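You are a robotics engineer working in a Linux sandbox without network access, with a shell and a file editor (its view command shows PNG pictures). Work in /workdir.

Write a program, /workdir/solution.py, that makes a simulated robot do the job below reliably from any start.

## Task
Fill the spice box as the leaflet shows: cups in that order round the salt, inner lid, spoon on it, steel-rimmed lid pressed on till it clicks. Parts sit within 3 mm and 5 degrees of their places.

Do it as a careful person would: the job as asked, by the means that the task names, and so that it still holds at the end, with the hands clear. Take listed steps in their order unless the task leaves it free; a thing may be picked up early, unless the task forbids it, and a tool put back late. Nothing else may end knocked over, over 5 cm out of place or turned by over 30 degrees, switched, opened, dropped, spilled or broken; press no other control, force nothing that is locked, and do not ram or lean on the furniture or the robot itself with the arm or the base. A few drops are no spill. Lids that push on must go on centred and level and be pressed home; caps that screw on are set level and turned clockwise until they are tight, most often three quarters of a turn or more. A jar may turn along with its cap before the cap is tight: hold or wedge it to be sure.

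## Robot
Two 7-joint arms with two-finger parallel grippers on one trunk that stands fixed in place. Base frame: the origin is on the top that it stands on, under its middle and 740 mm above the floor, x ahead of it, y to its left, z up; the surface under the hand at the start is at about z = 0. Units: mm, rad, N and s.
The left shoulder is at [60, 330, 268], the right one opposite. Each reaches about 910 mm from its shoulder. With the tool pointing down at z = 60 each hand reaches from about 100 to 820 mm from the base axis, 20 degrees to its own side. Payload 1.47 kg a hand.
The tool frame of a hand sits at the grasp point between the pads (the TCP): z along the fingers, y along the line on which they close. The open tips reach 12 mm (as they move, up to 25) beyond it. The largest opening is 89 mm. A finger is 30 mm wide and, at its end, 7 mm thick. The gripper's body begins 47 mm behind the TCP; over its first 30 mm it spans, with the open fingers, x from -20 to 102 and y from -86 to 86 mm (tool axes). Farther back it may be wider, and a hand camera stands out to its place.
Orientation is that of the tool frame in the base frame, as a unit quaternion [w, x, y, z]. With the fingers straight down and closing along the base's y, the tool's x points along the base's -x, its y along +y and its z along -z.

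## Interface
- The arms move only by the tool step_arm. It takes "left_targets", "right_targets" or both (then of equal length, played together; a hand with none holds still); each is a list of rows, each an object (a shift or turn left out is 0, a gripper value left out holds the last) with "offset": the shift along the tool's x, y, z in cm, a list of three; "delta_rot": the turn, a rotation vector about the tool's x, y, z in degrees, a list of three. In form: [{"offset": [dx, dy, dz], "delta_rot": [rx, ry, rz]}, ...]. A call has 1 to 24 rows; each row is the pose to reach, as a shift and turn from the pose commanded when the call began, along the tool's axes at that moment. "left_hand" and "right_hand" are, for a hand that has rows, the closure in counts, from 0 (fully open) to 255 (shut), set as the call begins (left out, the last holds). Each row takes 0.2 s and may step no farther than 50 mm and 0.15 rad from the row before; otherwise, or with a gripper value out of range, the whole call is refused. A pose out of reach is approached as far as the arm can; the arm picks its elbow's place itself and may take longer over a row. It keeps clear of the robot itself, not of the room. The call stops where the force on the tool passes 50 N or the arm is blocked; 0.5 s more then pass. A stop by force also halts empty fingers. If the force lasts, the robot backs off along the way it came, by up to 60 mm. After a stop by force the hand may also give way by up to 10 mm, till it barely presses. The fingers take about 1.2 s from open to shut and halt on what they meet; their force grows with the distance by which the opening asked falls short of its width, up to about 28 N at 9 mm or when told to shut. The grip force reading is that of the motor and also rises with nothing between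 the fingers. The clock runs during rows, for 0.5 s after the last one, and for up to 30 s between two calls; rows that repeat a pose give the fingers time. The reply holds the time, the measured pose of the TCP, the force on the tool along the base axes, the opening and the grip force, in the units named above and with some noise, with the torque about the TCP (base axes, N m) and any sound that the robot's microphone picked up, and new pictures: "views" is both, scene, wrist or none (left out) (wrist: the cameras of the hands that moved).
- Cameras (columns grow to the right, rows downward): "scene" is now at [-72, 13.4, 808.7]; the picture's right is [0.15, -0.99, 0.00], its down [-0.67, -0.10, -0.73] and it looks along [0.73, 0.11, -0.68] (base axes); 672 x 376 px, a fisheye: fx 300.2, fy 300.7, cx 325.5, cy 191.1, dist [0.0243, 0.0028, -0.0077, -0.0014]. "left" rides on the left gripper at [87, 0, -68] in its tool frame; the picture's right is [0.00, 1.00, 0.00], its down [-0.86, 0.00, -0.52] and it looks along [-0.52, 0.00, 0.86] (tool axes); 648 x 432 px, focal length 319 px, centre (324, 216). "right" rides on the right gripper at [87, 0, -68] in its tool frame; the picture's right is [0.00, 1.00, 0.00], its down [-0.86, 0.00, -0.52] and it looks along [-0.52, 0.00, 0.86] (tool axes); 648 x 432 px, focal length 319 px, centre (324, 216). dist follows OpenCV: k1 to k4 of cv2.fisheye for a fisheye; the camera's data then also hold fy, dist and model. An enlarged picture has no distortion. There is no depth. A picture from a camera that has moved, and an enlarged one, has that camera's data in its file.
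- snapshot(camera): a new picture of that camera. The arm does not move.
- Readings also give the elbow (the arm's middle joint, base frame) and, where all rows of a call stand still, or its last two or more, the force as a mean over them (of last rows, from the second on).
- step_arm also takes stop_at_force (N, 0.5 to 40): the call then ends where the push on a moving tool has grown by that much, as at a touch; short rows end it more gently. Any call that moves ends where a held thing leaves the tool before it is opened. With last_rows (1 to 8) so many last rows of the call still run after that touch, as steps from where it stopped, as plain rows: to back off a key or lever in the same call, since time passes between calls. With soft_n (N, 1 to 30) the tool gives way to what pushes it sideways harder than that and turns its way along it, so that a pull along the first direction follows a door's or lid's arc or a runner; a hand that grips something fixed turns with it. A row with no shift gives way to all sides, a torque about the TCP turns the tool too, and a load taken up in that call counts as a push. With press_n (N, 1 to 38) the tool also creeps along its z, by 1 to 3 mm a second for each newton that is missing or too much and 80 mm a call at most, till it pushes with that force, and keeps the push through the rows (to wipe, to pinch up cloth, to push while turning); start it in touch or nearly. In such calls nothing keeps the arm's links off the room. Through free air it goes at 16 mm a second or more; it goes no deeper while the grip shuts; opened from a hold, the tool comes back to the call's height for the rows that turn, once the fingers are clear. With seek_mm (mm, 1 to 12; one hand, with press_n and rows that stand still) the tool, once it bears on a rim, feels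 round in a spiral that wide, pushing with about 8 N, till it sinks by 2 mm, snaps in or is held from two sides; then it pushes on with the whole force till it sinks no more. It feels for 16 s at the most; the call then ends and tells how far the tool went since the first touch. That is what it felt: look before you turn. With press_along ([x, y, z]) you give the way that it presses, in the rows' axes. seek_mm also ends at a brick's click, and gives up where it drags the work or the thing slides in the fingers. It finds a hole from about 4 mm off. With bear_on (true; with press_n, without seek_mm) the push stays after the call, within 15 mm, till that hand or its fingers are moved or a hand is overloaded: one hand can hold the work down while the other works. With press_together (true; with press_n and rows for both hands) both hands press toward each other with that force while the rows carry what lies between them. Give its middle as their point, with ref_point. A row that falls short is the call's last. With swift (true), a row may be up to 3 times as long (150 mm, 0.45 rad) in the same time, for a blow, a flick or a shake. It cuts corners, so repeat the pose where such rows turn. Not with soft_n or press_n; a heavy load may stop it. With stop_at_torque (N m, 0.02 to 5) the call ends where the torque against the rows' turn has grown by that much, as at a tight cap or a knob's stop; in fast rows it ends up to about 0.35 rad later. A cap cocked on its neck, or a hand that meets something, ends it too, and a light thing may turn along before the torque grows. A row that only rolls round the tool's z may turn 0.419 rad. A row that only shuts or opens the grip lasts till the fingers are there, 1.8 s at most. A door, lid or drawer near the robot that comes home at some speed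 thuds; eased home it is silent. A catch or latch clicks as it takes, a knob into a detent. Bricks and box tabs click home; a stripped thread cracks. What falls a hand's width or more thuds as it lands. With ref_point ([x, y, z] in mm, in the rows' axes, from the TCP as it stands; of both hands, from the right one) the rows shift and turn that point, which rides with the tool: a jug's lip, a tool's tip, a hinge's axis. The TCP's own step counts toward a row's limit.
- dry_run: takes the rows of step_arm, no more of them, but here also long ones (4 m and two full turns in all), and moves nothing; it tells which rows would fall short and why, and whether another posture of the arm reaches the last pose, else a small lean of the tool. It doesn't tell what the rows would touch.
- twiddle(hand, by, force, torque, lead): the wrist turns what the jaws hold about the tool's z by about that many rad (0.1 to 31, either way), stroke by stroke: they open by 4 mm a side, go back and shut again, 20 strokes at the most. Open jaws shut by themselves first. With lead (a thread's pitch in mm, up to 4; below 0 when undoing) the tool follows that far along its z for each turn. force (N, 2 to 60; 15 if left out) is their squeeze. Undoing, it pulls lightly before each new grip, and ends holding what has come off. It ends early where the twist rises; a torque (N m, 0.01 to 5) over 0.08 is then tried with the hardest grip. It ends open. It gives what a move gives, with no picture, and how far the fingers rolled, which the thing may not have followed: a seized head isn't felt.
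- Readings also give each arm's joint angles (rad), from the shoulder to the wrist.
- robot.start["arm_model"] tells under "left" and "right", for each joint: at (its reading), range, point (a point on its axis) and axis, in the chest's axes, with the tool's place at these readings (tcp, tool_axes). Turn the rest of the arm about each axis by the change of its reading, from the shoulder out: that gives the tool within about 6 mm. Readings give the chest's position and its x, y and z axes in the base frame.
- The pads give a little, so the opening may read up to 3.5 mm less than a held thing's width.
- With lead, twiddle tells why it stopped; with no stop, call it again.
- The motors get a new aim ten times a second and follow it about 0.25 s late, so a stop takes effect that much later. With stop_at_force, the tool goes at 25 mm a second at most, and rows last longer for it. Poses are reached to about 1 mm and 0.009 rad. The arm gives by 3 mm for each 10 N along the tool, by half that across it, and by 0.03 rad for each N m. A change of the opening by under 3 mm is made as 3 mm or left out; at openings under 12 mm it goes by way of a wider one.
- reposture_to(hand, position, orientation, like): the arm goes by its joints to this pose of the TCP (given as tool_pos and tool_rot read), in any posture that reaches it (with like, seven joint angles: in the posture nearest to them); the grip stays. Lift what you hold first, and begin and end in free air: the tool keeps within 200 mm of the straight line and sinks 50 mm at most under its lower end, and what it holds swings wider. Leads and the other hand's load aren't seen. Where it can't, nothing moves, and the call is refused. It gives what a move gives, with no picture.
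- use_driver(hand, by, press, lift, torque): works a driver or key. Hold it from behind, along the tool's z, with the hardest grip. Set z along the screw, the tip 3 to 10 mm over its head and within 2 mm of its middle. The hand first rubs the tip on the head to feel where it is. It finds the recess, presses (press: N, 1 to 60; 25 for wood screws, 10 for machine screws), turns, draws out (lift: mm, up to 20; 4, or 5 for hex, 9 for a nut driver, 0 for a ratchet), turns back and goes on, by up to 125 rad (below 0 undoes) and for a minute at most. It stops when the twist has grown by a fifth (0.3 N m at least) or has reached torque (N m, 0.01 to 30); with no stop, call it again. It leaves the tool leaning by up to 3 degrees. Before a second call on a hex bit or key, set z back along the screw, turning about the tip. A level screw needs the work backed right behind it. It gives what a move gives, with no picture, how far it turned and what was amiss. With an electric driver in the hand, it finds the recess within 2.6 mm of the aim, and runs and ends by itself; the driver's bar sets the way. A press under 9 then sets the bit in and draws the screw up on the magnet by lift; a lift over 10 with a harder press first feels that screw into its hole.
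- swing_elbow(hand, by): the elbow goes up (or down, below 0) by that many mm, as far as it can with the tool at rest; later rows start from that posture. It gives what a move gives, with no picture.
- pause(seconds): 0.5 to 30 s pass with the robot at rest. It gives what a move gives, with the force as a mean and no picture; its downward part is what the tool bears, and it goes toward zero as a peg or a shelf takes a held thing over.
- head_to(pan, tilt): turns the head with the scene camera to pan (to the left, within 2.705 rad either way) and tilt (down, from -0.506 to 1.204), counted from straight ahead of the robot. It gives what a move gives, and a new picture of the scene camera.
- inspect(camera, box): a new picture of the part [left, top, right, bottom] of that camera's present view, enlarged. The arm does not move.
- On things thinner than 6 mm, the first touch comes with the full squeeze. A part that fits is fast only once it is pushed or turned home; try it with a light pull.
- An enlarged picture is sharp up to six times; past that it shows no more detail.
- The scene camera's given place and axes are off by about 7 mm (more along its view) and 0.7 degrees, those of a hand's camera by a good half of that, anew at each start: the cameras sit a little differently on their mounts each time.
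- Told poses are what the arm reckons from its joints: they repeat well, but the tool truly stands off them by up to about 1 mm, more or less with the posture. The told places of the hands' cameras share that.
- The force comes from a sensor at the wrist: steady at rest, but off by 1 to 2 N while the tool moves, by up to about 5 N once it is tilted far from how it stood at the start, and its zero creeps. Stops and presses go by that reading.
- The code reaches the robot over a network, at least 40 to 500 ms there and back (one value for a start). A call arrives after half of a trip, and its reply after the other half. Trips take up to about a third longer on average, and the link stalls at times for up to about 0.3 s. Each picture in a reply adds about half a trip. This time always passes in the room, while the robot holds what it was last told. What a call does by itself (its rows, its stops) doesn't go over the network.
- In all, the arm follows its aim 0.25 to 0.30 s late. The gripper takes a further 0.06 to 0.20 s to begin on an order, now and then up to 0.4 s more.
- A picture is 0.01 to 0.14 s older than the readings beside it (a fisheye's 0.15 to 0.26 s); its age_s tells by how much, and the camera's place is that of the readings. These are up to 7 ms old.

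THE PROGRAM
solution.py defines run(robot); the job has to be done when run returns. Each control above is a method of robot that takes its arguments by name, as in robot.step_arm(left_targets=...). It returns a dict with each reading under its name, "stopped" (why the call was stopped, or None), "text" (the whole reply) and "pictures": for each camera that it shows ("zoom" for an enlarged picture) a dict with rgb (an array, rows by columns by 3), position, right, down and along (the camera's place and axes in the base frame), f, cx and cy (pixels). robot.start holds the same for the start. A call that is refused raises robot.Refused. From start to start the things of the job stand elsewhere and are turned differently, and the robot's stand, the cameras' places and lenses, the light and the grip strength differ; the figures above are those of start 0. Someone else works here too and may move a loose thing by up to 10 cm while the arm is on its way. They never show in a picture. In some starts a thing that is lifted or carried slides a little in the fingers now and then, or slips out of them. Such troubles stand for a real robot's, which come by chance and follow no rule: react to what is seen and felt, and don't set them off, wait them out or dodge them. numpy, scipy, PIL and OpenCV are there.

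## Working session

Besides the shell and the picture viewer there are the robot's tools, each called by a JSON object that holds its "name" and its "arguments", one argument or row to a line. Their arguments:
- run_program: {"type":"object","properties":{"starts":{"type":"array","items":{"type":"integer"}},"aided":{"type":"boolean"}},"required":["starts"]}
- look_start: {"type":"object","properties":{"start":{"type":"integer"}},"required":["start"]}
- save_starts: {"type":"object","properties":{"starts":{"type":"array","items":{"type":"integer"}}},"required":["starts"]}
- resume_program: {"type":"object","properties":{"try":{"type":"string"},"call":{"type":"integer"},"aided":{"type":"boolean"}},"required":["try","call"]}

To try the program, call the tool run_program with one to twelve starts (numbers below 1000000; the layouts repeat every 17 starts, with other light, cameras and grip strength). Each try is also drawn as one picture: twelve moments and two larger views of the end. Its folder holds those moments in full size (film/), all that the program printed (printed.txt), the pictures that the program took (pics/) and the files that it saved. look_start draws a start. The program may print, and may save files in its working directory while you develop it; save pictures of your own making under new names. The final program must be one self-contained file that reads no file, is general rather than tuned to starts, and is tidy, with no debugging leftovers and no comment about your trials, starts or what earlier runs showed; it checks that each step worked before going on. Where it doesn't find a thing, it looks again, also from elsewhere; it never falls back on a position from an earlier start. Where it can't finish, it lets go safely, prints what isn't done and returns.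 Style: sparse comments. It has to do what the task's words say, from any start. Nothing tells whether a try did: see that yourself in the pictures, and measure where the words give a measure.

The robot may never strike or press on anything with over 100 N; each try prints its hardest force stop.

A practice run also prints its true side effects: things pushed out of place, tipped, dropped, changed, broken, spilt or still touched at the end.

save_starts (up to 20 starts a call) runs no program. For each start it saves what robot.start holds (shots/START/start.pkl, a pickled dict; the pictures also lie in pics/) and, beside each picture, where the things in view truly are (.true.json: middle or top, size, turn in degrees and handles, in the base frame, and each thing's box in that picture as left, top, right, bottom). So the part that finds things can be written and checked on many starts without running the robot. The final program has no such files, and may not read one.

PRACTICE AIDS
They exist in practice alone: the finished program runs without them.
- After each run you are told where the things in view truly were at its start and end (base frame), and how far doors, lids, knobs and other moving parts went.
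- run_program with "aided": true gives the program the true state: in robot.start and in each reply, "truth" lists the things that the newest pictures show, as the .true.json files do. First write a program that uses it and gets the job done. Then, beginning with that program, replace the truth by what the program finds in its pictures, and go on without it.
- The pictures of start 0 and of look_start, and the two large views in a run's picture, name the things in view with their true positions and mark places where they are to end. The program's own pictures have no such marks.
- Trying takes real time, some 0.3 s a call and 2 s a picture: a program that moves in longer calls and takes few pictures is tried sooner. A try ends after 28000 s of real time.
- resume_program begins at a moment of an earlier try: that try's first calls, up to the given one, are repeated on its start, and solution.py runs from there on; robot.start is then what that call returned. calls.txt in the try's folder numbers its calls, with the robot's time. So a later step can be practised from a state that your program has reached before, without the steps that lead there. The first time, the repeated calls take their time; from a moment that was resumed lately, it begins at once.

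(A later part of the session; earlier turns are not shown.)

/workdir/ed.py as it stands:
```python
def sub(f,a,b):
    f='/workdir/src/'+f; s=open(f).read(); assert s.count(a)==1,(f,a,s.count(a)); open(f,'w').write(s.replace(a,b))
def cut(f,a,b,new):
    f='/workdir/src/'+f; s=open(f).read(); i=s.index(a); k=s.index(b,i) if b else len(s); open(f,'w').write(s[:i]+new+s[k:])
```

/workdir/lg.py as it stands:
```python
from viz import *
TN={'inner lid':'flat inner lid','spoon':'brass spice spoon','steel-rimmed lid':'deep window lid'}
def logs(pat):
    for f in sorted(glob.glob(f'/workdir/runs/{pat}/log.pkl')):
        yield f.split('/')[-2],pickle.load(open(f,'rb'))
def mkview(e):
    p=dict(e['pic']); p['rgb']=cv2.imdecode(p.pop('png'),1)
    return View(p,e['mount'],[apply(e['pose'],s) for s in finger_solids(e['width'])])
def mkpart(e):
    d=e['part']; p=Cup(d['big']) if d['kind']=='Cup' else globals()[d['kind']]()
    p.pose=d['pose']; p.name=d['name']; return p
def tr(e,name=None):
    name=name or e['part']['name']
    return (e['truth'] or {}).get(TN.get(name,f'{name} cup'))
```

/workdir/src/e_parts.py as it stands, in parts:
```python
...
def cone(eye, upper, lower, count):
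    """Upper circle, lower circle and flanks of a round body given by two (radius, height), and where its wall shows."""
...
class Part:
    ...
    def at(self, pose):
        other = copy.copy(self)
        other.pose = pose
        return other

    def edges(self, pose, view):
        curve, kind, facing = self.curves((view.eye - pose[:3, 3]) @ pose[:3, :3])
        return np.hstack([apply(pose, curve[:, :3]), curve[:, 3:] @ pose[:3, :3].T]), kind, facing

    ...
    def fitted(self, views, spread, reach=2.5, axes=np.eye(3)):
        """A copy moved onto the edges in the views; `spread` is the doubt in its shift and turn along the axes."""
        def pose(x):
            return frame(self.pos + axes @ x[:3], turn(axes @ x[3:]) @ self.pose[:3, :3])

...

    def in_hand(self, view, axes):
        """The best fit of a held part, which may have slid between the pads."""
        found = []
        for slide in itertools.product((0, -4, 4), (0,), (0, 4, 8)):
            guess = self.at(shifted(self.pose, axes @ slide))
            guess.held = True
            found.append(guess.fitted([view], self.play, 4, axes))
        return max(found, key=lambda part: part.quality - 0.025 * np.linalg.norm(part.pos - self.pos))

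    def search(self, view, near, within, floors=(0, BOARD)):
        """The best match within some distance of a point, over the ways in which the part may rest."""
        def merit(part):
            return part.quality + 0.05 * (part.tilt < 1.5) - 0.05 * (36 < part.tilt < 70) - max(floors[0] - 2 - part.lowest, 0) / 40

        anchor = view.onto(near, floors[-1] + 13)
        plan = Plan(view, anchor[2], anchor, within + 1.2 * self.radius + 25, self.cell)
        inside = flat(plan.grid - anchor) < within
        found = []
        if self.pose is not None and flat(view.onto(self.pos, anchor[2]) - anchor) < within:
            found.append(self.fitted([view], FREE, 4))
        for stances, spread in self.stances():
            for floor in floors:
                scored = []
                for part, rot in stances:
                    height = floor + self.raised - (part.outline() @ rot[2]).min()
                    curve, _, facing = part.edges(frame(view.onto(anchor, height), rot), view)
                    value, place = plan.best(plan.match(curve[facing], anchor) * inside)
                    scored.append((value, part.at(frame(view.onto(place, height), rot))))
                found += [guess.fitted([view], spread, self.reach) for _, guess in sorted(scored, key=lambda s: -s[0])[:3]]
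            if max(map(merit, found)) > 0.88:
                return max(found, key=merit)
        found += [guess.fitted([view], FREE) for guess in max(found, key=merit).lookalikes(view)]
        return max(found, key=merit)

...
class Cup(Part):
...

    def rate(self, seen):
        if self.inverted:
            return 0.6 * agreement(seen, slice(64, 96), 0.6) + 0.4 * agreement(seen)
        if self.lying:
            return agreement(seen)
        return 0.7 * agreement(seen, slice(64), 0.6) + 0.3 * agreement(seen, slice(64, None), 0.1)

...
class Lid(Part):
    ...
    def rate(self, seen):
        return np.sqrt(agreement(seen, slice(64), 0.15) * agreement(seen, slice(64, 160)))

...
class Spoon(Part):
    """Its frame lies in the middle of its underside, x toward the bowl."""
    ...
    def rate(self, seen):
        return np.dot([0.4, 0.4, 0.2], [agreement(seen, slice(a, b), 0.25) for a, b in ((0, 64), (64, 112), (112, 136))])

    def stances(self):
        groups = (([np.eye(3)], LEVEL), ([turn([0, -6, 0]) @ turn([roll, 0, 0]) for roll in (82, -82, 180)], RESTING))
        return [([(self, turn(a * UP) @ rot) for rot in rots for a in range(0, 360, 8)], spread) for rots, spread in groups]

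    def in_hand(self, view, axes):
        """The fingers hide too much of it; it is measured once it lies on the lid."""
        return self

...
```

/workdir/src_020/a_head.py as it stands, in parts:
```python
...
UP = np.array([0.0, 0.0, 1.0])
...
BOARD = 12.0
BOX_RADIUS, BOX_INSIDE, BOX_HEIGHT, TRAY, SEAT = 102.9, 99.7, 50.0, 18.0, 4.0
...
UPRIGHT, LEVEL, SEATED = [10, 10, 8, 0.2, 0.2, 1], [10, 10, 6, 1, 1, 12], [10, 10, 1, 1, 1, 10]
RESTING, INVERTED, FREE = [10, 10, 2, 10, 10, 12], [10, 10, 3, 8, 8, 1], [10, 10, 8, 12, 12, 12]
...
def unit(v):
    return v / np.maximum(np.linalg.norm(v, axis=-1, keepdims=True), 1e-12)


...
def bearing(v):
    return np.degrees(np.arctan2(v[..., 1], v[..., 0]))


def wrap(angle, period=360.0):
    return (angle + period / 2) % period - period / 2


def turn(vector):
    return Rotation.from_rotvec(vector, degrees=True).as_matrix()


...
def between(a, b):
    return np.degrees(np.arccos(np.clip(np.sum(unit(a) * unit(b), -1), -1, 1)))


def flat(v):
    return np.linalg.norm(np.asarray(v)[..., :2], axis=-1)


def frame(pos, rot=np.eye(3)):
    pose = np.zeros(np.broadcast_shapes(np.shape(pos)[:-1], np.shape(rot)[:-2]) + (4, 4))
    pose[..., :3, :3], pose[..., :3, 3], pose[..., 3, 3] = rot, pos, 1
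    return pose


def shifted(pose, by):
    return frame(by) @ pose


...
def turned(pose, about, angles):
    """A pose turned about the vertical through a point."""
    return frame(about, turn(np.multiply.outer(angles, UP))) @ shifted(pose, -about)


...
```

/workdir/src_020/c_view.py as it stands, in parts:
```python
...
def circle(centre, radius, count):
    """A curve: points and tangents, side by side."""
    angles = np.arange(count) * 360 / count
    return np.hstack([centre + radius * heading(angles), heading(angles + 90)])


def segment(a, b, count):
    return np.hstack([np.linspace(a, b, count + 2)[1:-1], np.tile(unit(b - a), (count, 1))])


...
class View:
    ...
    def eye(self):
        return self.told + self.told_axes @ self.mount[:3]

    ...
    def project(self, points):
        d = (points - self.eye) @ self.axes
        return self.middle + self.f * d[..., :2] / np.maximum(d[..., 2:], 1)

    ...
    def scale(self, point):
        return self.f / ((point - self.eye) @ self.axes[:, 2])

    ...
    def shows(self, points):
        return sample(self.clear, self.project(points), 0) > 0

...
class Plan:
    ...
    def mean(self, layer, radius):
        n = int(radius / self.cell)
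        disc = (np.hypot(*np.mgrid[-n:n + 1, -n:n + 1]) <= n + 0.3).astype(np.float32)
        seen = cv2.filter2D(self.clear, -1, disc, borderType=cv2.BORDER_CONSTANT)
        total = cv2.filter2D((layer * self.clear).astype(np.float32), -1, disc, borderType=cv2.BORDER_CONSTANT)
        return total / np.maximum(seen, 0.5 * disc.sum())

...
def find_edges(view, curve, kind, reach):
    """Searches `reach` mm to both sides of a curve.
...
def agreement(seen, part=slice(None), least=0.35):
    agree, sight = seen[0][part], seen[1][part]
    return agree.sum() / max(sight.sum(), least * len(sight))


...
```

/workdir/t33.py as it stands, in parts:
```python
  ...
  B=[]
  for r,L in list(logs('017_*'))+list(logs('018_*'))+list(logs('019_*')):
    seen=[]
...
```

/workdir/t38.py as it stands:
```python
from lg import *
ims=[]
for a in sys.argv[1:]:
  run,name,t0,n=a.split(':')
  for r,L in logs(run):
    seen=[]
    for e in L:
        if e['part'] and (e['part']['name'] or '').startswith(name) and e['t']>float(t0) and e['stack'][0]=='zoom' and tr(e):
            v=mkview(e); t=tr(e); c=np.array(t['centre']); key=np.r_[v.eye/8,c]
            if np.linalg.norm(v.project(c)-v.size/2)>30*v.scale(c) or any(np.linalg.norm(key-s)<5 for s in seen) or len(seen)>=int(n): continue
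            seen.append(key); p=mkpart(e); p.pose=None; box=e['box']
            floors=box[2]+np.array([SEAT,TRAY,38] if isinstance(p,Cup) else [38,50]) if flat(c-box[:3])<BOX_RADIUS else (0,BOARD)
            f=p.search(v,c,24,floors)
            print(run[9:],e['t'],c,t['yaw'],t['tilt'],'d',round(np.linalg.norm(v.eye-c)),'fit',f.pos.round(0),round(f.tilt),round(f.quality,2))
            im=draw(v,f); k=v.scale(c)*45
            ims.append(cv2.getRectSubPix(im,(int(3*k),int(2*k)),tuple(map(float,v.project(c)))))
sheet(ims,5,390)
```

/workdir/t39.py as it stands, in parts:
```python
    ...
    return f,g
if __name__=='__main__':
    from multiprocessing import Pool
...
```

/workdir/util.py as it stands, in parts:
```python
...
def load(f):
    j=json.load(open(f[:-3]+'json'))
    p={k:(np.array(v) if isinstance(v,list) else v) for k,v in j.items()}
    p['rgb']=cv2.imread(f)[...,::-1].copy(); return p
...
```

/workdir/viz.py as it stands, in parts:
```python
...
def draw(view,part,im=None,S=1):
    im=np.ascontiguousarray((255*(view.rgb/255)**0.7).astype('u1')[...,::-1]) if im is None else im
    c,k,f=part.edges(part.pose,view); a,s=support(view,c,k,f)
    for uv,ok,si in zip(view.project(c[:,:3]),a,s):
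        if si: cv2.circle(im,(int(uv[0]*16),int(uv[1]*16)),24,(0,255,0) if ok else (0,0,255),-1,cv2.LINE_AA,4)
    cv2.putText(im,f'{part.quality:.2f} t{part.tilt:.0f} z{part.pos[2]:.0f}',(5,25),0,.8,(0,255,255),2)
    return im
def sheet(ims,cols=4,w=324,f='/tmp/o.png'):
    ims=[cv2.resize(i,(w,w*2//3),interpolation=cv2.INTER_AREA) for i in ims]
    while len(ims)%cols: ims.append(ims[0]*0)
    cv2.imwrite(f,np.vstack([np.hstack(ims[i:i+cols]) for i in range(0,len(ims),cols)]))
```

View /tmp/o.png

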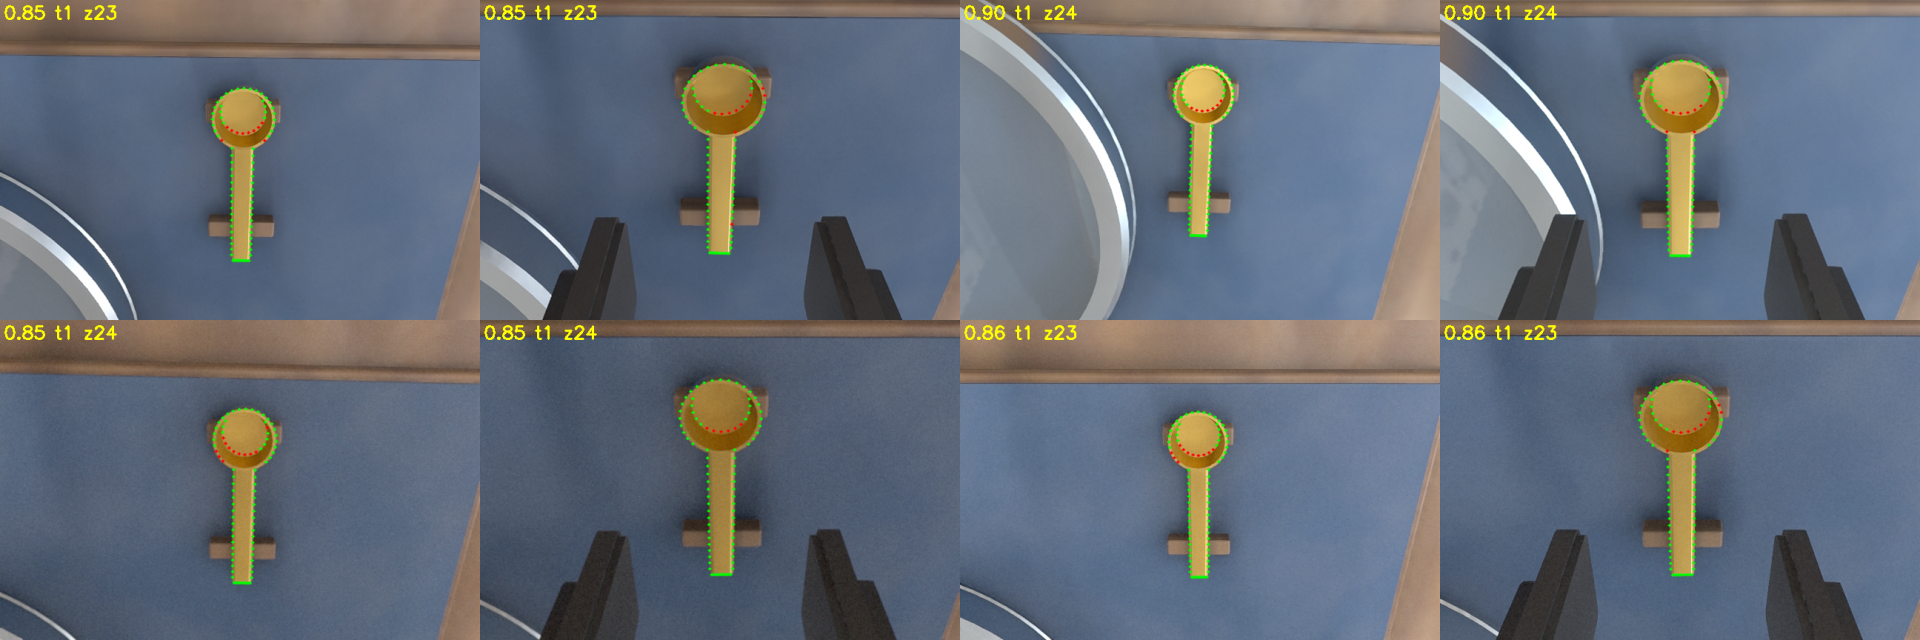

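```bash
cd /workdir && cat > t43.py <<'EOF'
from t39 import *
SP=np.array([12.0,11.0,9.0,2.6,2.0,3.3,1.1,-40.8,3.3])
def curves(self, eye):
        bowl, outside, _ = cone(eye - self.bowl, (SP[0], SP[1]), (10.0, 0.0), 32)
        outside[:48] ^= np.repeat([eye[2] > self.height, eye[2] < 0], [32, 16])
        if between(eye, UP) < 55:
            outside = np.arange(64) < 32
        outside[:48] &= bowl[:48, 0] > -9
        out = unit(np.cross([1, 0, 0], eye))
        a, b = SP[4] * UP + np.outer([1, -1], SP[6] * out + [0, SP[5], 0.6] * np.tanh(8 * out))
        tail, neck = np.array([[SP[7], 0, 0], [17, 0, 0]])
        e=(SP[8]-SP[4])*UP
        handle = [segment(a + neck, a + tail, 18), segment(a + tail+e, b + tail+e, 12), segment(b + tail, b + neck, 18)]
        floor = circle(SP[3] * UP, SP[2], 24) if eye[2] > 0 else circle(0, 10.0, 24)
        through = floor[:, :3] + (eye - self.bowl - floor[:, :3]) * 9 / max(eye[2], 1)
        sight = flat(through) < 10.3 if eye[2] > 0 else np.full(24, between(eye, -UP) < 60)
        shift = np.r_[self.bowl, 0, 0, 0]
        return np.vstack([bowl + shift, *handle, floor + shift]), np.zeros(136), np.r_[outside, np.ones(48, bool), sight]
Spoon.curves=curves
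Spoon.steering=lambda self,count:np.ones(count,bool)
S=[]
for r,e0,e1,t in B:
    if t['tilt']>10: continue
    c=np.array(t['centre']); z={26:20,18:12}.get(c[2],53.0)
    vs=[mkview(e0),mkview(e1)]
    S.append([vs,Spoon().at(frame(np.r_[c[:2],z],turn(t['yaw']*UP)))])
for it in range(5):
    J=[];Rr=[]
    for s in S:
        vs=s[0]; s[1]=f=s[1].fitted(vs,[2,2,.01,.01,.01,2])
        Jp=[];Js=[];rr=[]
        for v in vs:
            curve,kind,facing=f.edges(f.pose,v); uv,n,good=find_edges(v,curve,kind,1.0); n=n*(good&facing&v.shows(curve[:,:3]))[:,None]
            g=lambda P=f.pose:((v.project(f.edges(P,v)[0][:,:3])-uv)*n).sum(1)
            now=g(); cols=[]
            for k in range(len(SP)): SP[k]+=.01; cols.append((g()-now)/.01); SP[k]-=.01
            pc=[(g(shifted(f.pose,.01*e))-now)/.01 for e in np.eye(3)[:2]]+[(g(turned(f.pose,f.pos,.01))-now)/.01]
            w=1/np.sqrt(.04+now**2); Js.append(np.array(cols).T*w[:,None]); Jp.append(np.array(pc).T*w[:,None]); rr.append(now*w)
        Js,Jp,rr=np.vstack(Js),np.vstack(Jp),np.concatenate(rr)
        Pj=np.eye(len(rr))-Jp@np.linalg.pinv(Jp); J.append(Pj@Js); Rr.append(Pj@rr)
    J=np.vstack(J+[np.eye(len(SP))*6]); SP+=np.linalg.lstsq(J,-np.r_[np.concatenate(Rr),np.zeros(len(SP))],rcond=None)[0]
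    print(SP,np.mean([s[1].quality for s in S]))
E=[]
for vs,f in S:
    g=f.at(shifted(f.pose,3*unit(vs[0].eye-f.pos))).fitted(vs,FREE); E.append(np.r_[g.pos-f.pos,g.tilt,g.quality])
print(np.median(E,0),np.std(E,0),np.min(E,0),np.max(E,0))
EOF
OMP_NUM_THREADS=1 python3 t43.py
```

```text
[ 12.1   11.15   9.03   2.97   2.38   3.44   0.96 -40.6    3.91] 0.8902299141878975
[ 12.13  11.26   9.04   3.21   2.66   3.57   0.82 -40.52   4.19] 0.9360661597972523
[ 12.13  11.34   9.04   3.34   2.88   3.69   0.7  -40.48   4.33] 0.9406752923391579
[ 12.14  11.38   9.04   3.41   3.04   3.79   0.6  -40.46   4.39] 0.94055124271931
[ 12.14  11.41   9.04   3.45   3.17   3.88   0.5  -40.46   4.43] 0.9398165488417591
[-0.01 -0.03  0.15  0.46  0.98] [0.09 0.49 0.96 0.32 0.1 ] [-0.46 -1.16 -2.98  0.05  0.29] [0.13 1.29 2.31 1.59 1.  ]
```

```bash
cd /workdir && python3 - <<'EOF'
from ed import *
cut('e_parts.py','''        bowl, outside, _ = cone(eye - self.bowl''','''    def rate(self, seen):
        return np.dot([0.4''','''        bowl, outside, _ = cone(eye - self.bowl, (12.1, 11.2), (10.0, 0.0), 32)
        outside[:48] ^= np.repeat([eye[2] > self.height, eye[2] < 0], [32, 16])
        if between(eye, UP) < 55:
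            outside = np.arange(64) < 32
        outside[:48] &= bowl[:48, 0] > -9
        out = unit(np.cross([1, 0, 0], eye))
        a, b = 2.2 * UP + np.outer([1, -1], 1.1 * out + [0, 3.3, 0.8] * np.tanh(8 * out))
        tail, neck, face = np.array([[-40.6, 0, 0], [17, 0, 0], [0, 0, 2 * np.tanh(4 * unit(eye)[2])]])
        handle = [segment(a + neck, a + tail, 18), segment(a + tail + face, b + tail + face, 12), segment(b + tail, b + neck, 18)]
        floor = circle(3.2 * UP, 9.0, 24) if eye[2] > 0 else circle(0, 10.0, 24)
        through = floor[:, :3] + (eye - self.bowl - floor[:, :3]) * 8 / max(eye[2], 1)
        sight = flat(through) < 10.3 if eye[2] > 0 else np.full(24, between(eye, -UP) < 60)
        shift = np.r_[self.bowl, 0, 0, 0]
        return np.vstack([bowl + shift, *handle, floor + shift]), np.zeros(136), np.r_[outside, np.ones(48, bool), sight]

''')
EOF
OMP_NUM_THREADS=1 python3 t39.py | cut -c1-150 | awk '/^0/{ if ($6>10 || $0 ~ / 1[67][0-9] 0/ ) print; next} {print}'
```

```text
019_start123 778.5 [335.0, -497.0, 21.0] 82 one [ 0.4 -1.6  4.3] 93 0.66 two [ 0.5 -1.6  4.2] 94 0.64
020_start131 816.9 [354.0, -363.0, 21.0] 86 one [4.6 1.4 1.2] 0 0.46 two [ 4.4 -0.8  7. ] 5 0.37
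020_start131 838.9 [354.0, -363.0, 21.0] 86 one [ 2.8  0.8 -7.5] 80 0.59 two [ 2.2 -0.4 -1.4] 81 0.51
020_start131 860.8 [354.0, -363.0, 21.0] 86 one [ 4.7  6.  -7.8] 1 0.5 two [ 1.5 -0.7  5.9] 5 0.46
020_start131 883.4 [354.0, -363.0, 21.0] 85 one [  9.3  11.5 -16.9] 0 0.44 two [ 14.2  18.2 -30.6] 4 0.4
020_start132 454.2 [301.0, -411.0, 18.0] 179 one [-10.6  19.7   0.8] 0 0.51 two [-5.3  9.   5.8] 1 0.33
020_start132 487.9 [290.0, -349.0, 15.0] 173 one [-0.1 -1.5  1.3] 173 0.78 two [ 0.1 -0.5  0.7] 174 0.7
median
[[-0.06 -0.69 -0.19  0.31  1.  ]
 [-0.1  -0.77  0.03  0.65  0.98]]
sd
[[0.66 0.94 0.72 0.21 0.01]
 [0.65 1.01 1.15 0.58 0.08]]
min
[[-1.54 -2.26 -2.69  0.04  0.91]
 [-1.64 -2.29 -5.48  0.02  0.54]]
max
[[1.56 1.96 1.11 0.91 1.  ]
 [1.45 2.19 2.33 4.27 1.  ]]
```

```bash
cd /workdir && OMP_NUM_THREADS=1 python3 t38.py 020_start131:spoon:790:5 020_start132:spoon:430:5 019_start123:spoon:760:5
```

```text
131 806.0 [ 354. -363.   21.] -101.0 86 d 454 fit [ 360. -363.   23.] 87 0.78
131 816.9 [ 354. -363.   21.] -101.0 86 d 234 fit [ 359. -363.   19.] 79 0.51
131 823.5 [ 354. -363.   21.] -101.0 86 d 187 fit [ 359. -362.   14.] 79 0.51
131 854.7 [ 354. -363.   21.] -101.0 86 d 245 fit [ 359. -356.    6.] 1 0.52
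131 890.0 [ 354. -363.   21.] -101.0 85 d 180 fit [ 360. -366.   21.] 87 0.67
132 432.5 [ 301. -411.   18.] -65.0 179 d 231 fit [ 300. -412.   23.] 174 0.93
132 442.1 [ 301. -411.   18.] -65.0 179 d 273 fit [ 288. -386.    7.] 1 0.56
132 459.8 [ 301. -411.   18.] -65.0 179 d 161 fit [ 302. -431.   27.] 82 0.53
132 480.5 [ 290. -349.   15.] -92.0 173 d 340 fit [ 289. -353.   16.] 171 0.92
132 487.9 [ 290. -349.   15.] -92.0 173 d 261 fit [ 290. -350.   22.] 173 0.78
123 762.0 [ 335. -497.   21.] -101.0 82 d 388 fit [ 342. -498.   25.] 80 0.79
123 770.9 [ 335. -497.   21.] -101.0 82 d 226 fit [ 337. -494.   11.] 0 0.49
123 781.8 [ 335. -497.   21.] -101.0 82 d 159 fit [ 342. -496.   12.] 89 0.66
123 828.3 [ 335. -497.   21.] -102.0 82 d 488 fit [ 341. -499.   26.] 95 0.62
```

View /tmp/o.png

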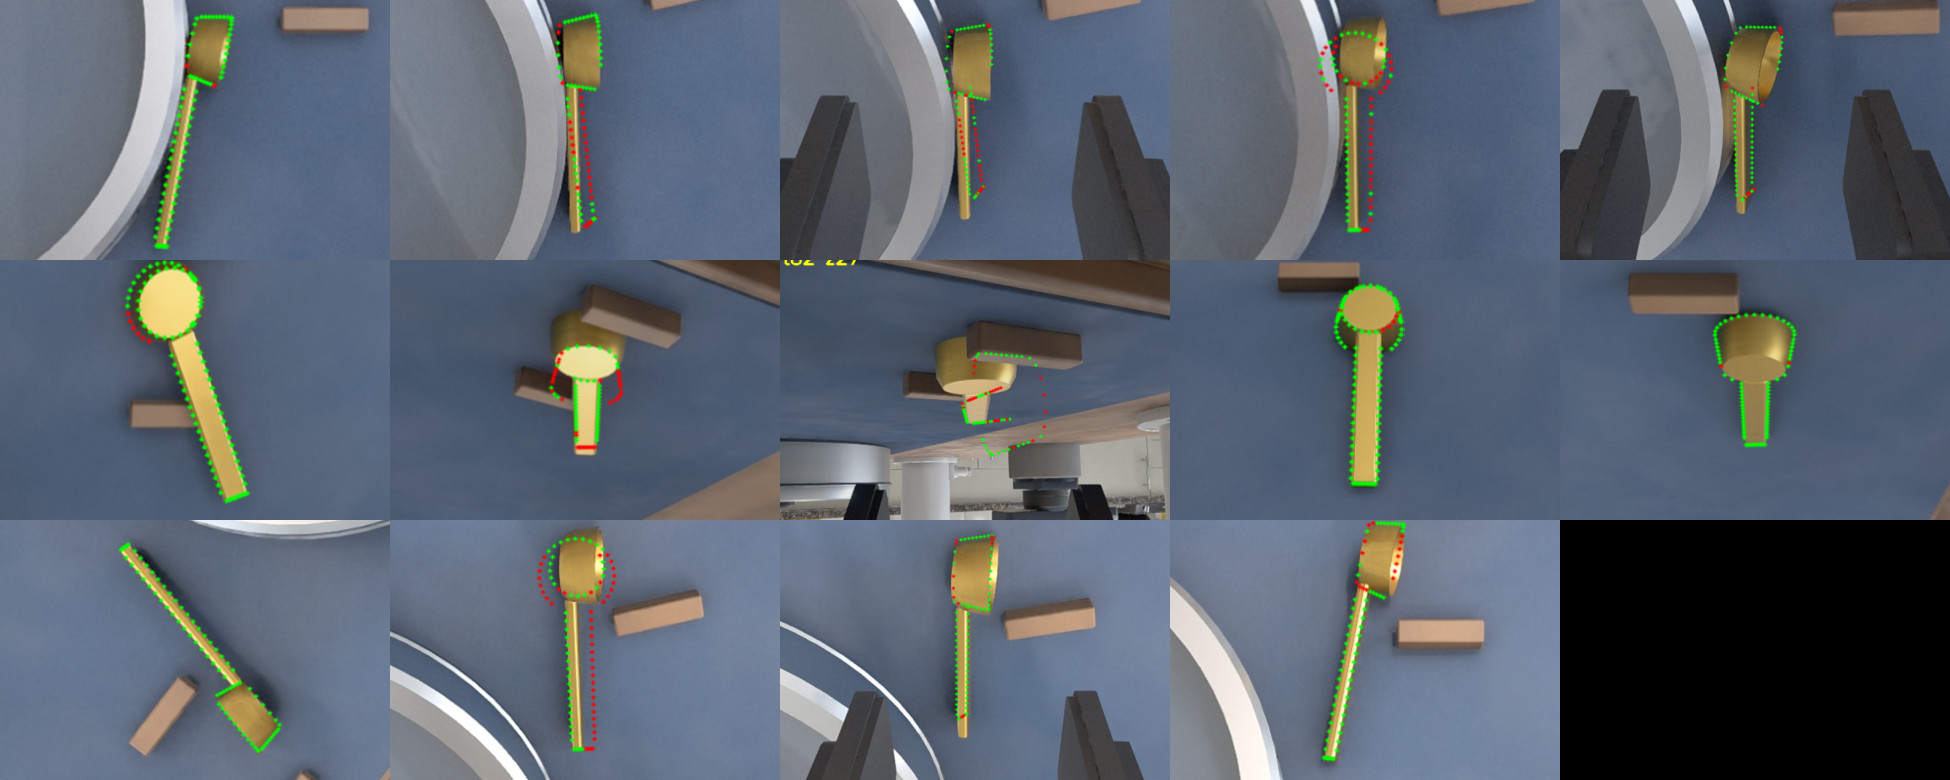

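```bash
cd /workdir && cat > t44.py <<'EOF'
from lg import *
import os
if not os.path.exists('lying.pkl') or 'new' in sys.argv:
  B=[]
  for r,L in list(logs('019_*'))+list(logs('02*')):
    seen=[]
    for e in L:
        if e['part'] and e['part']['name']=='spoon' and e['stack'][0]=='zoom' and tr(e) and tr(e)['tilt']>3 and tr(e)['centre'][2]<75:
            v=mkview(e); t=tr(e); c=np.array(t['centre'])
            if not v.shows(c[None])[0] or np.linalg.norm(v.project(c)-v.size/2)>30*v.scale(c) or any(np.linalg.norm(np.r_[v.eye/4,c]-s)<3 for s in seen): continue
            seen.append(np.r_[v.eye/4,c]); B.append((r,e,t))
  pickle.dump(B,open('lying.pkl','wb'))
B=pickle.load(open('lying.pkl','rb'))
def tint(v):
    v=copy.copy(v); r,g,b=np.moveaxis(np.log(cv2.GaussianBlur(v.rgb,(0,0),1.0)+8),2,0)
    k=np.clip((r+g)/2-b,-0.1,0.9)
    v.rgb=np.repeat((60+150*k)[...,None],3,2).astype('f4'); v.smooth=cv2.GaussianBlur(v.rgb,(0,0),.7); return v
def one(k):
    r,e,t=B[k]; v=mkview(e); c=np.array(t['centre']); box=e['box']
    if 'tint' in sys.argv: v=tint(v)
    floors=box[2]+np.array([38,50]) if flat(c-box[:3])<BOX_RADIUS else (0,BOARD)
    t0=time.time(); f=Spoon().search(v,c+[5,-4,0],24,floors); return f,time.time()-t0
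if __name__=='__main__':
    from multiprocessing import Pool
    cv2.setNumThreads(1); ims=[]; G={}
    with Pool(2) as P: R=P.map(one,range(len(B)))
    for (r,e,t),(f,dt) in zip(B,R):
        err=f.pos+5.5*f.pose[:3,2]-t['centre']; v=mkview(e); c=np.array(t['centre'])
        print(r[9:],e['t'],t['tilt'],'d',round(np.linalg.norm(v.eye-c)),'err',err.round(1),round(wrap(bearing(f.pose[:3,0])-t['yaw'])),round(f.tilt),round(f.quality,2),round(dt,1),'BAD'*int(abs(f.tilt-t['tilt'])>20 or np.linalg.norm(err)>7))
        im=draw(tint(v) if 'tint' in sys.argv else v,f); k=v.scale(c)*45
        ims.append(cv2.getRectSubPix(im,(int(3*k),int(2*k)),tuple(map(float,v.project(c)))))
    sheet(ims[:24],6,320)
EOF
python3 - <<'EOF'
from ed import *
sub('e_parts.py',"height = floor + self.raised - (part","height = floor + self.raised * (rot[2, 2] > 0.99) - (part")
cut('e_parts.py',"        groups = (([np.eye(3)], LEVEL), ([turn([0, -6, 0])","    def in_hand(self, view, axes):\n        \"\"\"The fingers hide",
"""        groups = [(np.eye(3), LEVEL)] + [(turn([0, -6, 0]) @ turn([roll, 0, 0]), RESTING) for roll in (82, -82, 180)]
        return [([(self, turn(a * UP) @ rot) for a in range(0, 360, 5)], spread) for rot, spread in groups]

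""")
EOF
OMP_NUM_THREADS=1 python3 t44.py; OMP_NUM_THREADS=1 python3 t44.py tint
```

```text
123 522.8 82 d 395 err [ 1.  -0.5  2. ] -1 80 0.75 6.0 
123 536.0 82 d 228 err [ 0.4 -1.8  2. ] -1 90 0.64 6.0 
123 539.9 82 d 388 err [ 1.3 -0.6  2.9] -1 81 0.8 5.8 
123 596.5 82 d 487 err [1.  1.  8.5] -1 88 0.54 6.0 BAD
123 781.8 82 d 159 err [  2.6   4.2 -10.7] -1 90 0.67 5.9 BAD
123 788.9 82 d 242 err [ 0.1 -1.3  0.3] 0 83 0.72 5.9 
131 751.5 86 d 389 err [-0.2 -0.1  0.2] 0 83 0.7 5.8 
131 806.0 86 d 454 err [1.1 0.9 2.4] 0 87 0.77 5.9 
131 816.9 86 d 234 err [ 1.2 -0.3  2.9] 0 87 0.78 6.2 
131 823.5 86 d 187 err [ 0.9 -0.4  2.9] 0 87 0.73 6.0 
131 832.9 86 d 249 err [ 1.6 -1.   0.3] -1 83 0.57 5.7 
131 838.9 86 d 231 err [  5.   11.2 -15.6] 0 0 0.53 5.8 BAD
131 845.4 86 d 183 err [ 0.1 -2.1  5.7] -1 97 0.6 6.3 
131 854.7 86 d 245 err [ 3.4  3.  -3.7] 0 0 0.55 6.0 BAD
131 860.8 86 d 232 err [ 0.2 -0.2  0.4] 0 86 0.64 5.7 
131 867.5 86 d 177 err [ 0.1 -1.1  2.2] 0 87 0.71 5.6 
131 877.1 85 d 246 err [0.5 0.1 0.1] 0 86 0.7 5.7 
131 883.4 85 d 238 err [ 0.4 -0.5  0.2] 0 86 0.69 5.3 
131 890.0 85 d 180 err [-0.5 -2.3  3.1] 0 88 0.69 5.8 
131 899.5 85 d 254 err [ 10.3   5.7 -17.7] -9 172 0.61 5.9 BAD
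132 432.5 179 d 231 err [-0.9  0.1 -2.1] 0 173 0.89 5.9 
132 442.1 179 d 273 err [-11.4  22.2  -3.2] 0 4 0.67 5.7 BAD
132 448.0 179 d 223 err [-0.7  0.5 -1.6] 0 176 0.9 5.8 
132 454.2 179 d 288 err [-6.5 11.4  4.7] 1 0 0.51 6.2 BAD
132 459.8 179 d 161 err [-2.6  4.7  8.8] 1 2 0.55 8.5 BAD
132 480.5 173 d 340 err [-0.7 -2.3 -1.3] 0 172 0.89 5.9 
132 487.9 173 d 261 err [-0.1 -0.1  0.5] 1 173 0.77 6.3 
132 493.2 173 d 164 err [ 0.2 -1.   0.9] 1 174 0.73 6.8 
123 522.8 82 d 395 err [2.1 0.2 6.5] -1 82 0.7 6.0 
123 536.0 82 d 228 err [ 0.4 -0.4  1. ] -1 81 0.73 5.9 
123 539.9 82 d 388 err [ 0.9 -0.4  1.2] -1 83 0.75 5.8 
123 596.5 82 d 487 err [ 0.7 -1.5  0.4] -1 81 0.69 5.6 
123 781.8 82 d 159 err [ 0.3 -1.3  4. ] -1 84 0.66 6.0 
123 788.9 82 d 242 err [ 0.6 -0.4  0.6] 0 83 0.61 5.8 
131 751.5 86 d 389 err [0.4 0.9 4.5] -1 79 0.64 5.8 
131 806.0 86 d 454 err [1.  0.7 0.6] 0 83 0.69 5.6 
131 816.9 86 d 234 err [ 1.   1.2 -1.2] 0 80 0.68 5.6 
131 823.5 86 d 187 err [1.1 1.3 0. ] 0 83 0.69 5.4 
131 832.9 86 d 249 err [ 1.3  2.4 -3.4] 0 82 0.68 6.0 
131 838.9 86 d 231 err [ 1.4  1.6 -1.9] 0 83 0.67 5.7 
131 845.4 86 d 183 err [1.1 0.9 0.8] 0 86 0.64 5.6 
131 854.7 86 d 245 err [ 1.4  1.2 -1. ] 0 84 0.66 5.3 
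131 860.8 86 d 232 err [ 0.9  0.8 -0.2] 0 85 0.6 5.7 
131 867.5 86 d 177 err [ 1.4  1.2 -0.5] 0 84 0.67 6.0 
131 877.1 85 d 246 err [  3.9   2.2 -11.4] -2 83 0.58 5.6 BAD
131 883.4 85 d 238 err [0.8 0.4 0.4] 0 84 0.59 6.0 
131 890.0 85 d 180 err [ 4.4  4.1 -8.8] -1 80 0.71 6.0 BAD
131 899.5 85 d 254 err [-0.8 -0.7  4.6] 0 85 0.64 5.9 
132 432.5 179 d 231 err [-0.9 -0.   0.4] 0 179 0.83 5.7 
132 442.1 179 d 273 err [-0.4 -0.7  1.5] 0 177 0.72 6.2 
132 448.0 179 d 223 err [-0.9 -0.   0.7] 1 176 0.8 6.1 
132 454.2 179 d 288 err [-5.8 10.7 -0.9] 0 179 0.58 6.2 BAD
132 459.8 179 d 161 err [ 0.4 -1.9  1.3] 0 178 0.63 8.4 
132 480.5 173 d 340 err [-1.   2.4  3.5] 0 171 0.76 6.0 
132 487.9 173 d 261 err [-0.2 -1.3  1. ] 0 174 0.74 6.0 
132 493.2 173 d 164 err [0.2 0.1 0.3] 0 174 0.74 6.6 
```

View /tmp/o.png

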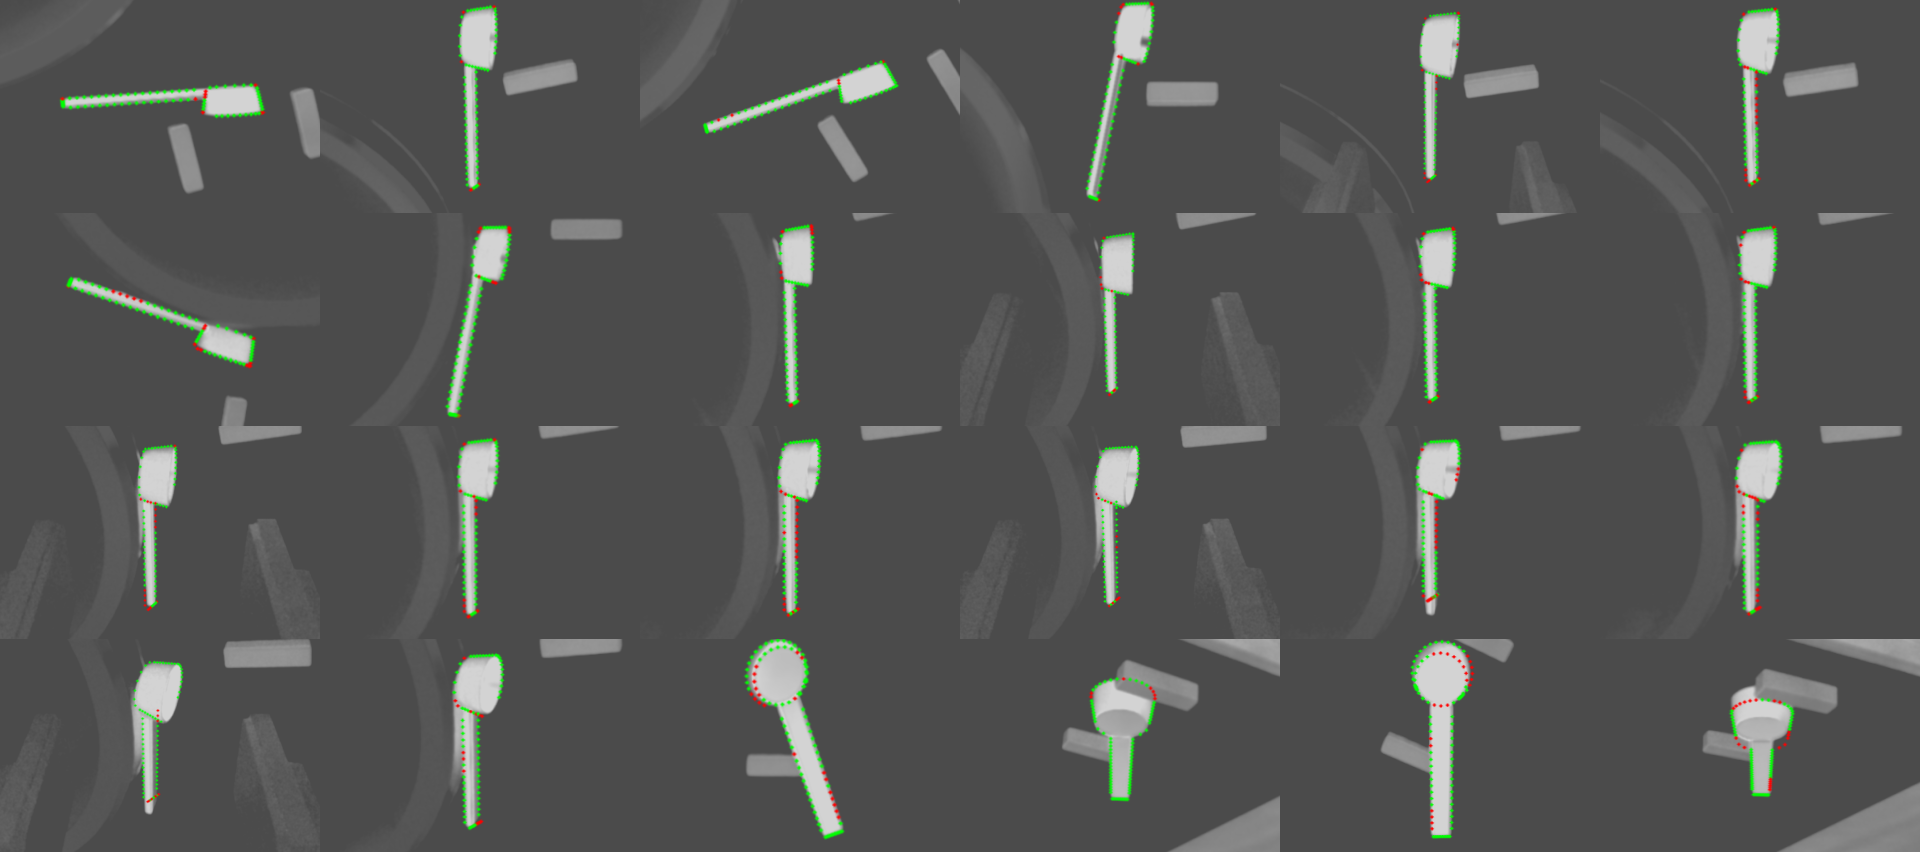

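```bash
cd /workdir && python3 - <<'EOF'
from ed import *
sub('e_parts.py',"""        return np.dot([0.4, 0.4, 0.2], [agreement(seen, slice(a, b), 0.25) for a, b in ((0, 64), (64, 112), (112, 136))])""",
"""        \"\"\"Bowl up it shows far better than in any other way, so more is asked of it.\"\"\"
        shares = [agreement(seen, slice(a, b), 0.25) for a, b in ((0, 64), (64, 112), (112, 136))]
        return np.average(shares, weights=[2, 2, seen[1][112:].sum() > 5]) ** (1 if self.lying else 1.7)""")
EOF
OMP_NUM_THREADS=1 python3 t44.py;  OMP_NUM_THREADS=1 python3 t39.py | tail -12; sed -i "s/list(logs('019_\*')):/list(logs('019_*'))+list(logs('020_*')):/" t33.py; rm spoons.pkl; OMP_NUM_THREADS=1 python3 t33.py
```

```text
123 522.8 82 d 395 err [ 0.8 -0.5  0.6] 0 80 0.92 2.9 
123 536.0 82 d 228 err [ 0.4 -1.8  2. ] -1 90 0.8 5.8 
123 539.9 82 d 388 err [ 1.1 -0.5  1.7] -1 81 0.99 2.6 
123 596.5 82 d 487 err [1.  1.  8.5] -1 88 0.68 5.2 BAD
123 781.8 82 d 159 err [  2.6   4.2 -10.7] -1 90 0.83 5.7 BAD
123 788.9 82 d 242 err [ 0.1 -1.3  0.3] 0 83 0.9 3.0 
131 751.5 86 d 389 err [-0.2 -0.1  0.2] 0 83 0.88 2.6 
131 806.0 86 d 454 err [1.1 0.8 1.1] 0 86 0.94 2.6 
131 816.9 86 d 234 err [ 1.2 -0.3  2.9] 0 87 0.98 5.2 
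131 823.5 86 d 187 err [ 0.9 -0.3  1.4] 0 86 0.91 2.6 
131 832.9 86 d 249 err [ 1.6 -1.   0.3] -1 83 0.72 5.3 
131 838.9 86 d 231 err [ 3.1  1.4 -9. ] -2 79 0.75 5.4 BAD
131 845.4 86 d 183 err [ 0.1 -2.1  5.7] -1 97 0.75 5.2 
131 854.7 86 d 245 err [ 0.7  0.2 -0.4] 0 86 0.72 5.2 
131 860.8 86 d 232 err [ 0.2 -0.2  0.4] 0 86 0.8 5.2 
131 867.5 86 d 177 err [ 0.1 -1.1  2.2] 0 87 0.89 5.2 
131 877.1 85 d 246 err [0.5 0.1 0.1] 0 86 0.88 5.1 
131 883.4 85 d 238 err [ 0.4 -0.5  0.2] 0 86 0.87 5.2 
131 890.0 85 d 180 err [-0.5 -2.3  3.1] 0 88 0.86 5.2 
131 899.5 85 d 254 err [-0.5 -0.4 -1.7] 1 87 0.7 4.9 
132 432.5 179 d 231 err [-0.9  0.1 -2.1] 0 173 0.89 5.1 
132 442.1 179 d 273 err [-11.7  24.1 -14.2] -1 176 0.64 5.4 BAD
132 448.0 179 d 223 err [-0.7  0.5 -1.6] 0 176 0.9 5.0 
132 454.2 179 d 288 err [-4.2  6.6 -2.7] 1 173 0.66 5.8 BAD
132 459.8 179 d 161 err [-0.1 -1.2  1.4] 1 176 0.64 8.0 
132 480.5 173 d 340 err [-0.7 -2.3 -1.3] 0 172 0.89 5.7 
132 487.9 173 d 261 err [-0.1 -0.1  0.5] 1 173 0.96 5.9 
132 493.2 173 d 164 err [ 0.2 -1.   0.9] 1 174 0.91 6.3 
median
[[-0.05 -0.57 -0.26  0.31  1.  ]
 [-0.1  -0.77  0.03  0.67  0.97]]
sd
[[ 0.66  1.82  1.02 21.12  0.02]
 [ 0.65  1.69  1.31 21.06  0.11]]
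min
[[-1.51 -2.26 -6.1   0.08  0.86]
 [-1.64 -2.29 -5.48  0.02  0.33]]
max
[[  1.56  11.64   0.8  169.28   1.  ]
 [  1.45  10.25   2.51 169.16   1.  ]]
recognise 8 mean [-0.01  0.13 -0.98 -0.    0.33  1.    1.37] sd [0.6  0.92 0.67 0.24 0.13 0.01 0.07] minq 0.98
take 55 mean [-0.07 -0.35 -0.26 -0.    3.35  0.97  1.4 ] sd [ 0.7   2.7   0.61  0.31 22.71  0.04  0.58] minq 0.77
confirm_box 22 mean [-0.12 -0.18 -1.19 -0.37  0.41  0.99  1.34] sd [0.69 0.61 0.4  0.34 0.15 0.02 0.06] minq 0.93
sighting 80 mean [-0.08 -0.27 -0.6   0.02  6.72  0.97  1.62] sd [ 0.64  2.32  1.46  0.38 32.24  0.06  1.06] minq 0.77
sighting_side 26 mean [-0.13  0.74 -0.04 -0.39  0.08  0.84  4.55] sd [2.62 4.96 4.17 0.78 4.01 0.11 1.28] minq 0.64
take_side 7 mean [ 0.46 -0.56  0.57 -0.    2.83  0.83  5.35] sd [0.94 2.04 4.86 0.7  4.35 0.09 1.19] minq 0.64
```

```bash
cd /workdir && cat > t45.py <<'EOF'
from t33 import *
from multiprocessing import Pool
if __name__=='__main__':
    cv2.setNumThreads(1); ims=[]
    sel=[k for k,(r,e,t) in enumerate(B) if r.startswith('020')]
    with Pool(2) as P: R=P.map(one,sel)
    for k,(f,dt) in zip(sel,R):
        r,e,t=B[k]
        if abs(f.tilt-t['tilt'])>25 or t['tilt']<5 and f.quality<.9:
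            v=mkview(e); c=np.array(t['centre']); s=v.scale(c)*45
            g=Spoon().at(frame(c-[0,0,6],turn(t['yaw']*UP))).fitted([v],[2,2,1,1,1,2])
            print(r,e['t'],c,round(between(v.eye-c,UP)),f.quality,g.quality)
            for p in (f,g): ims.append(cv2.getRectSubPix(draw(v,p),(int(3*s),int(2*s)),tuple(map(float,v.project(c)))))
    sheet(ims[:24],6,320)
EOF
OMP_NUM_THREADS=1 python3 t45.py
```

```text
020_start130 439.2 [ 308. -528.   26.] 57 0.8648648648648649 0.8291301943740645
020_start130 444.2 [ 308. -528.   26.] 72 0.7680180180180181 0.6476580429669482
020_start130 452.9 [ 304. -529.   26.] 58 0.8108108108108107 0.7152434588308081
020_start130 486.6 [ 294. -512.   18.] 34 0.8947353801619764 0.8947353801619764
020_start130 493.9 [ 294. -512.   18.] 22 0.8580622092543071 0.8404027451766143
020_start130 506.2 [ 294. -512.   18.] 20 0.8731914495882483 0.8731914495882483
020_start131 712.2 [ 308. -428.   26.] 62 0.8513293460962557 0.8142342348951745
020_start132 411.6 [ 308. -428.   26.] 58 0.7837837837837838 0.8972841623236975
020_start132 420.2 [ 308. -428.   26.] 39 0.8780199755208163 0.8780199755208163
020_start132 514.0 [ 289. -239.   18.] 25 0.7712854945310709 0.7712854945310709
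020_start133 439.2 [ 308. -528.   26.] 57 0.8593666631529396 0.8782411507118879
020_start136 522.2 [ 308. -428.   26.] 61 0.8437671238919467 0.7885874509438274
020_start137 423.8 [ 308. -528.   26.] 58 0.8638079075101924 0.8638079075101924
020_start138 649.8 [ 335. -395.   18.] 55 0.8803487304524149 0.8669485770476943
020_start139 768.7 [ 361. -358.   18.] 54 0.8893291348778734 0.8758726104348913
```

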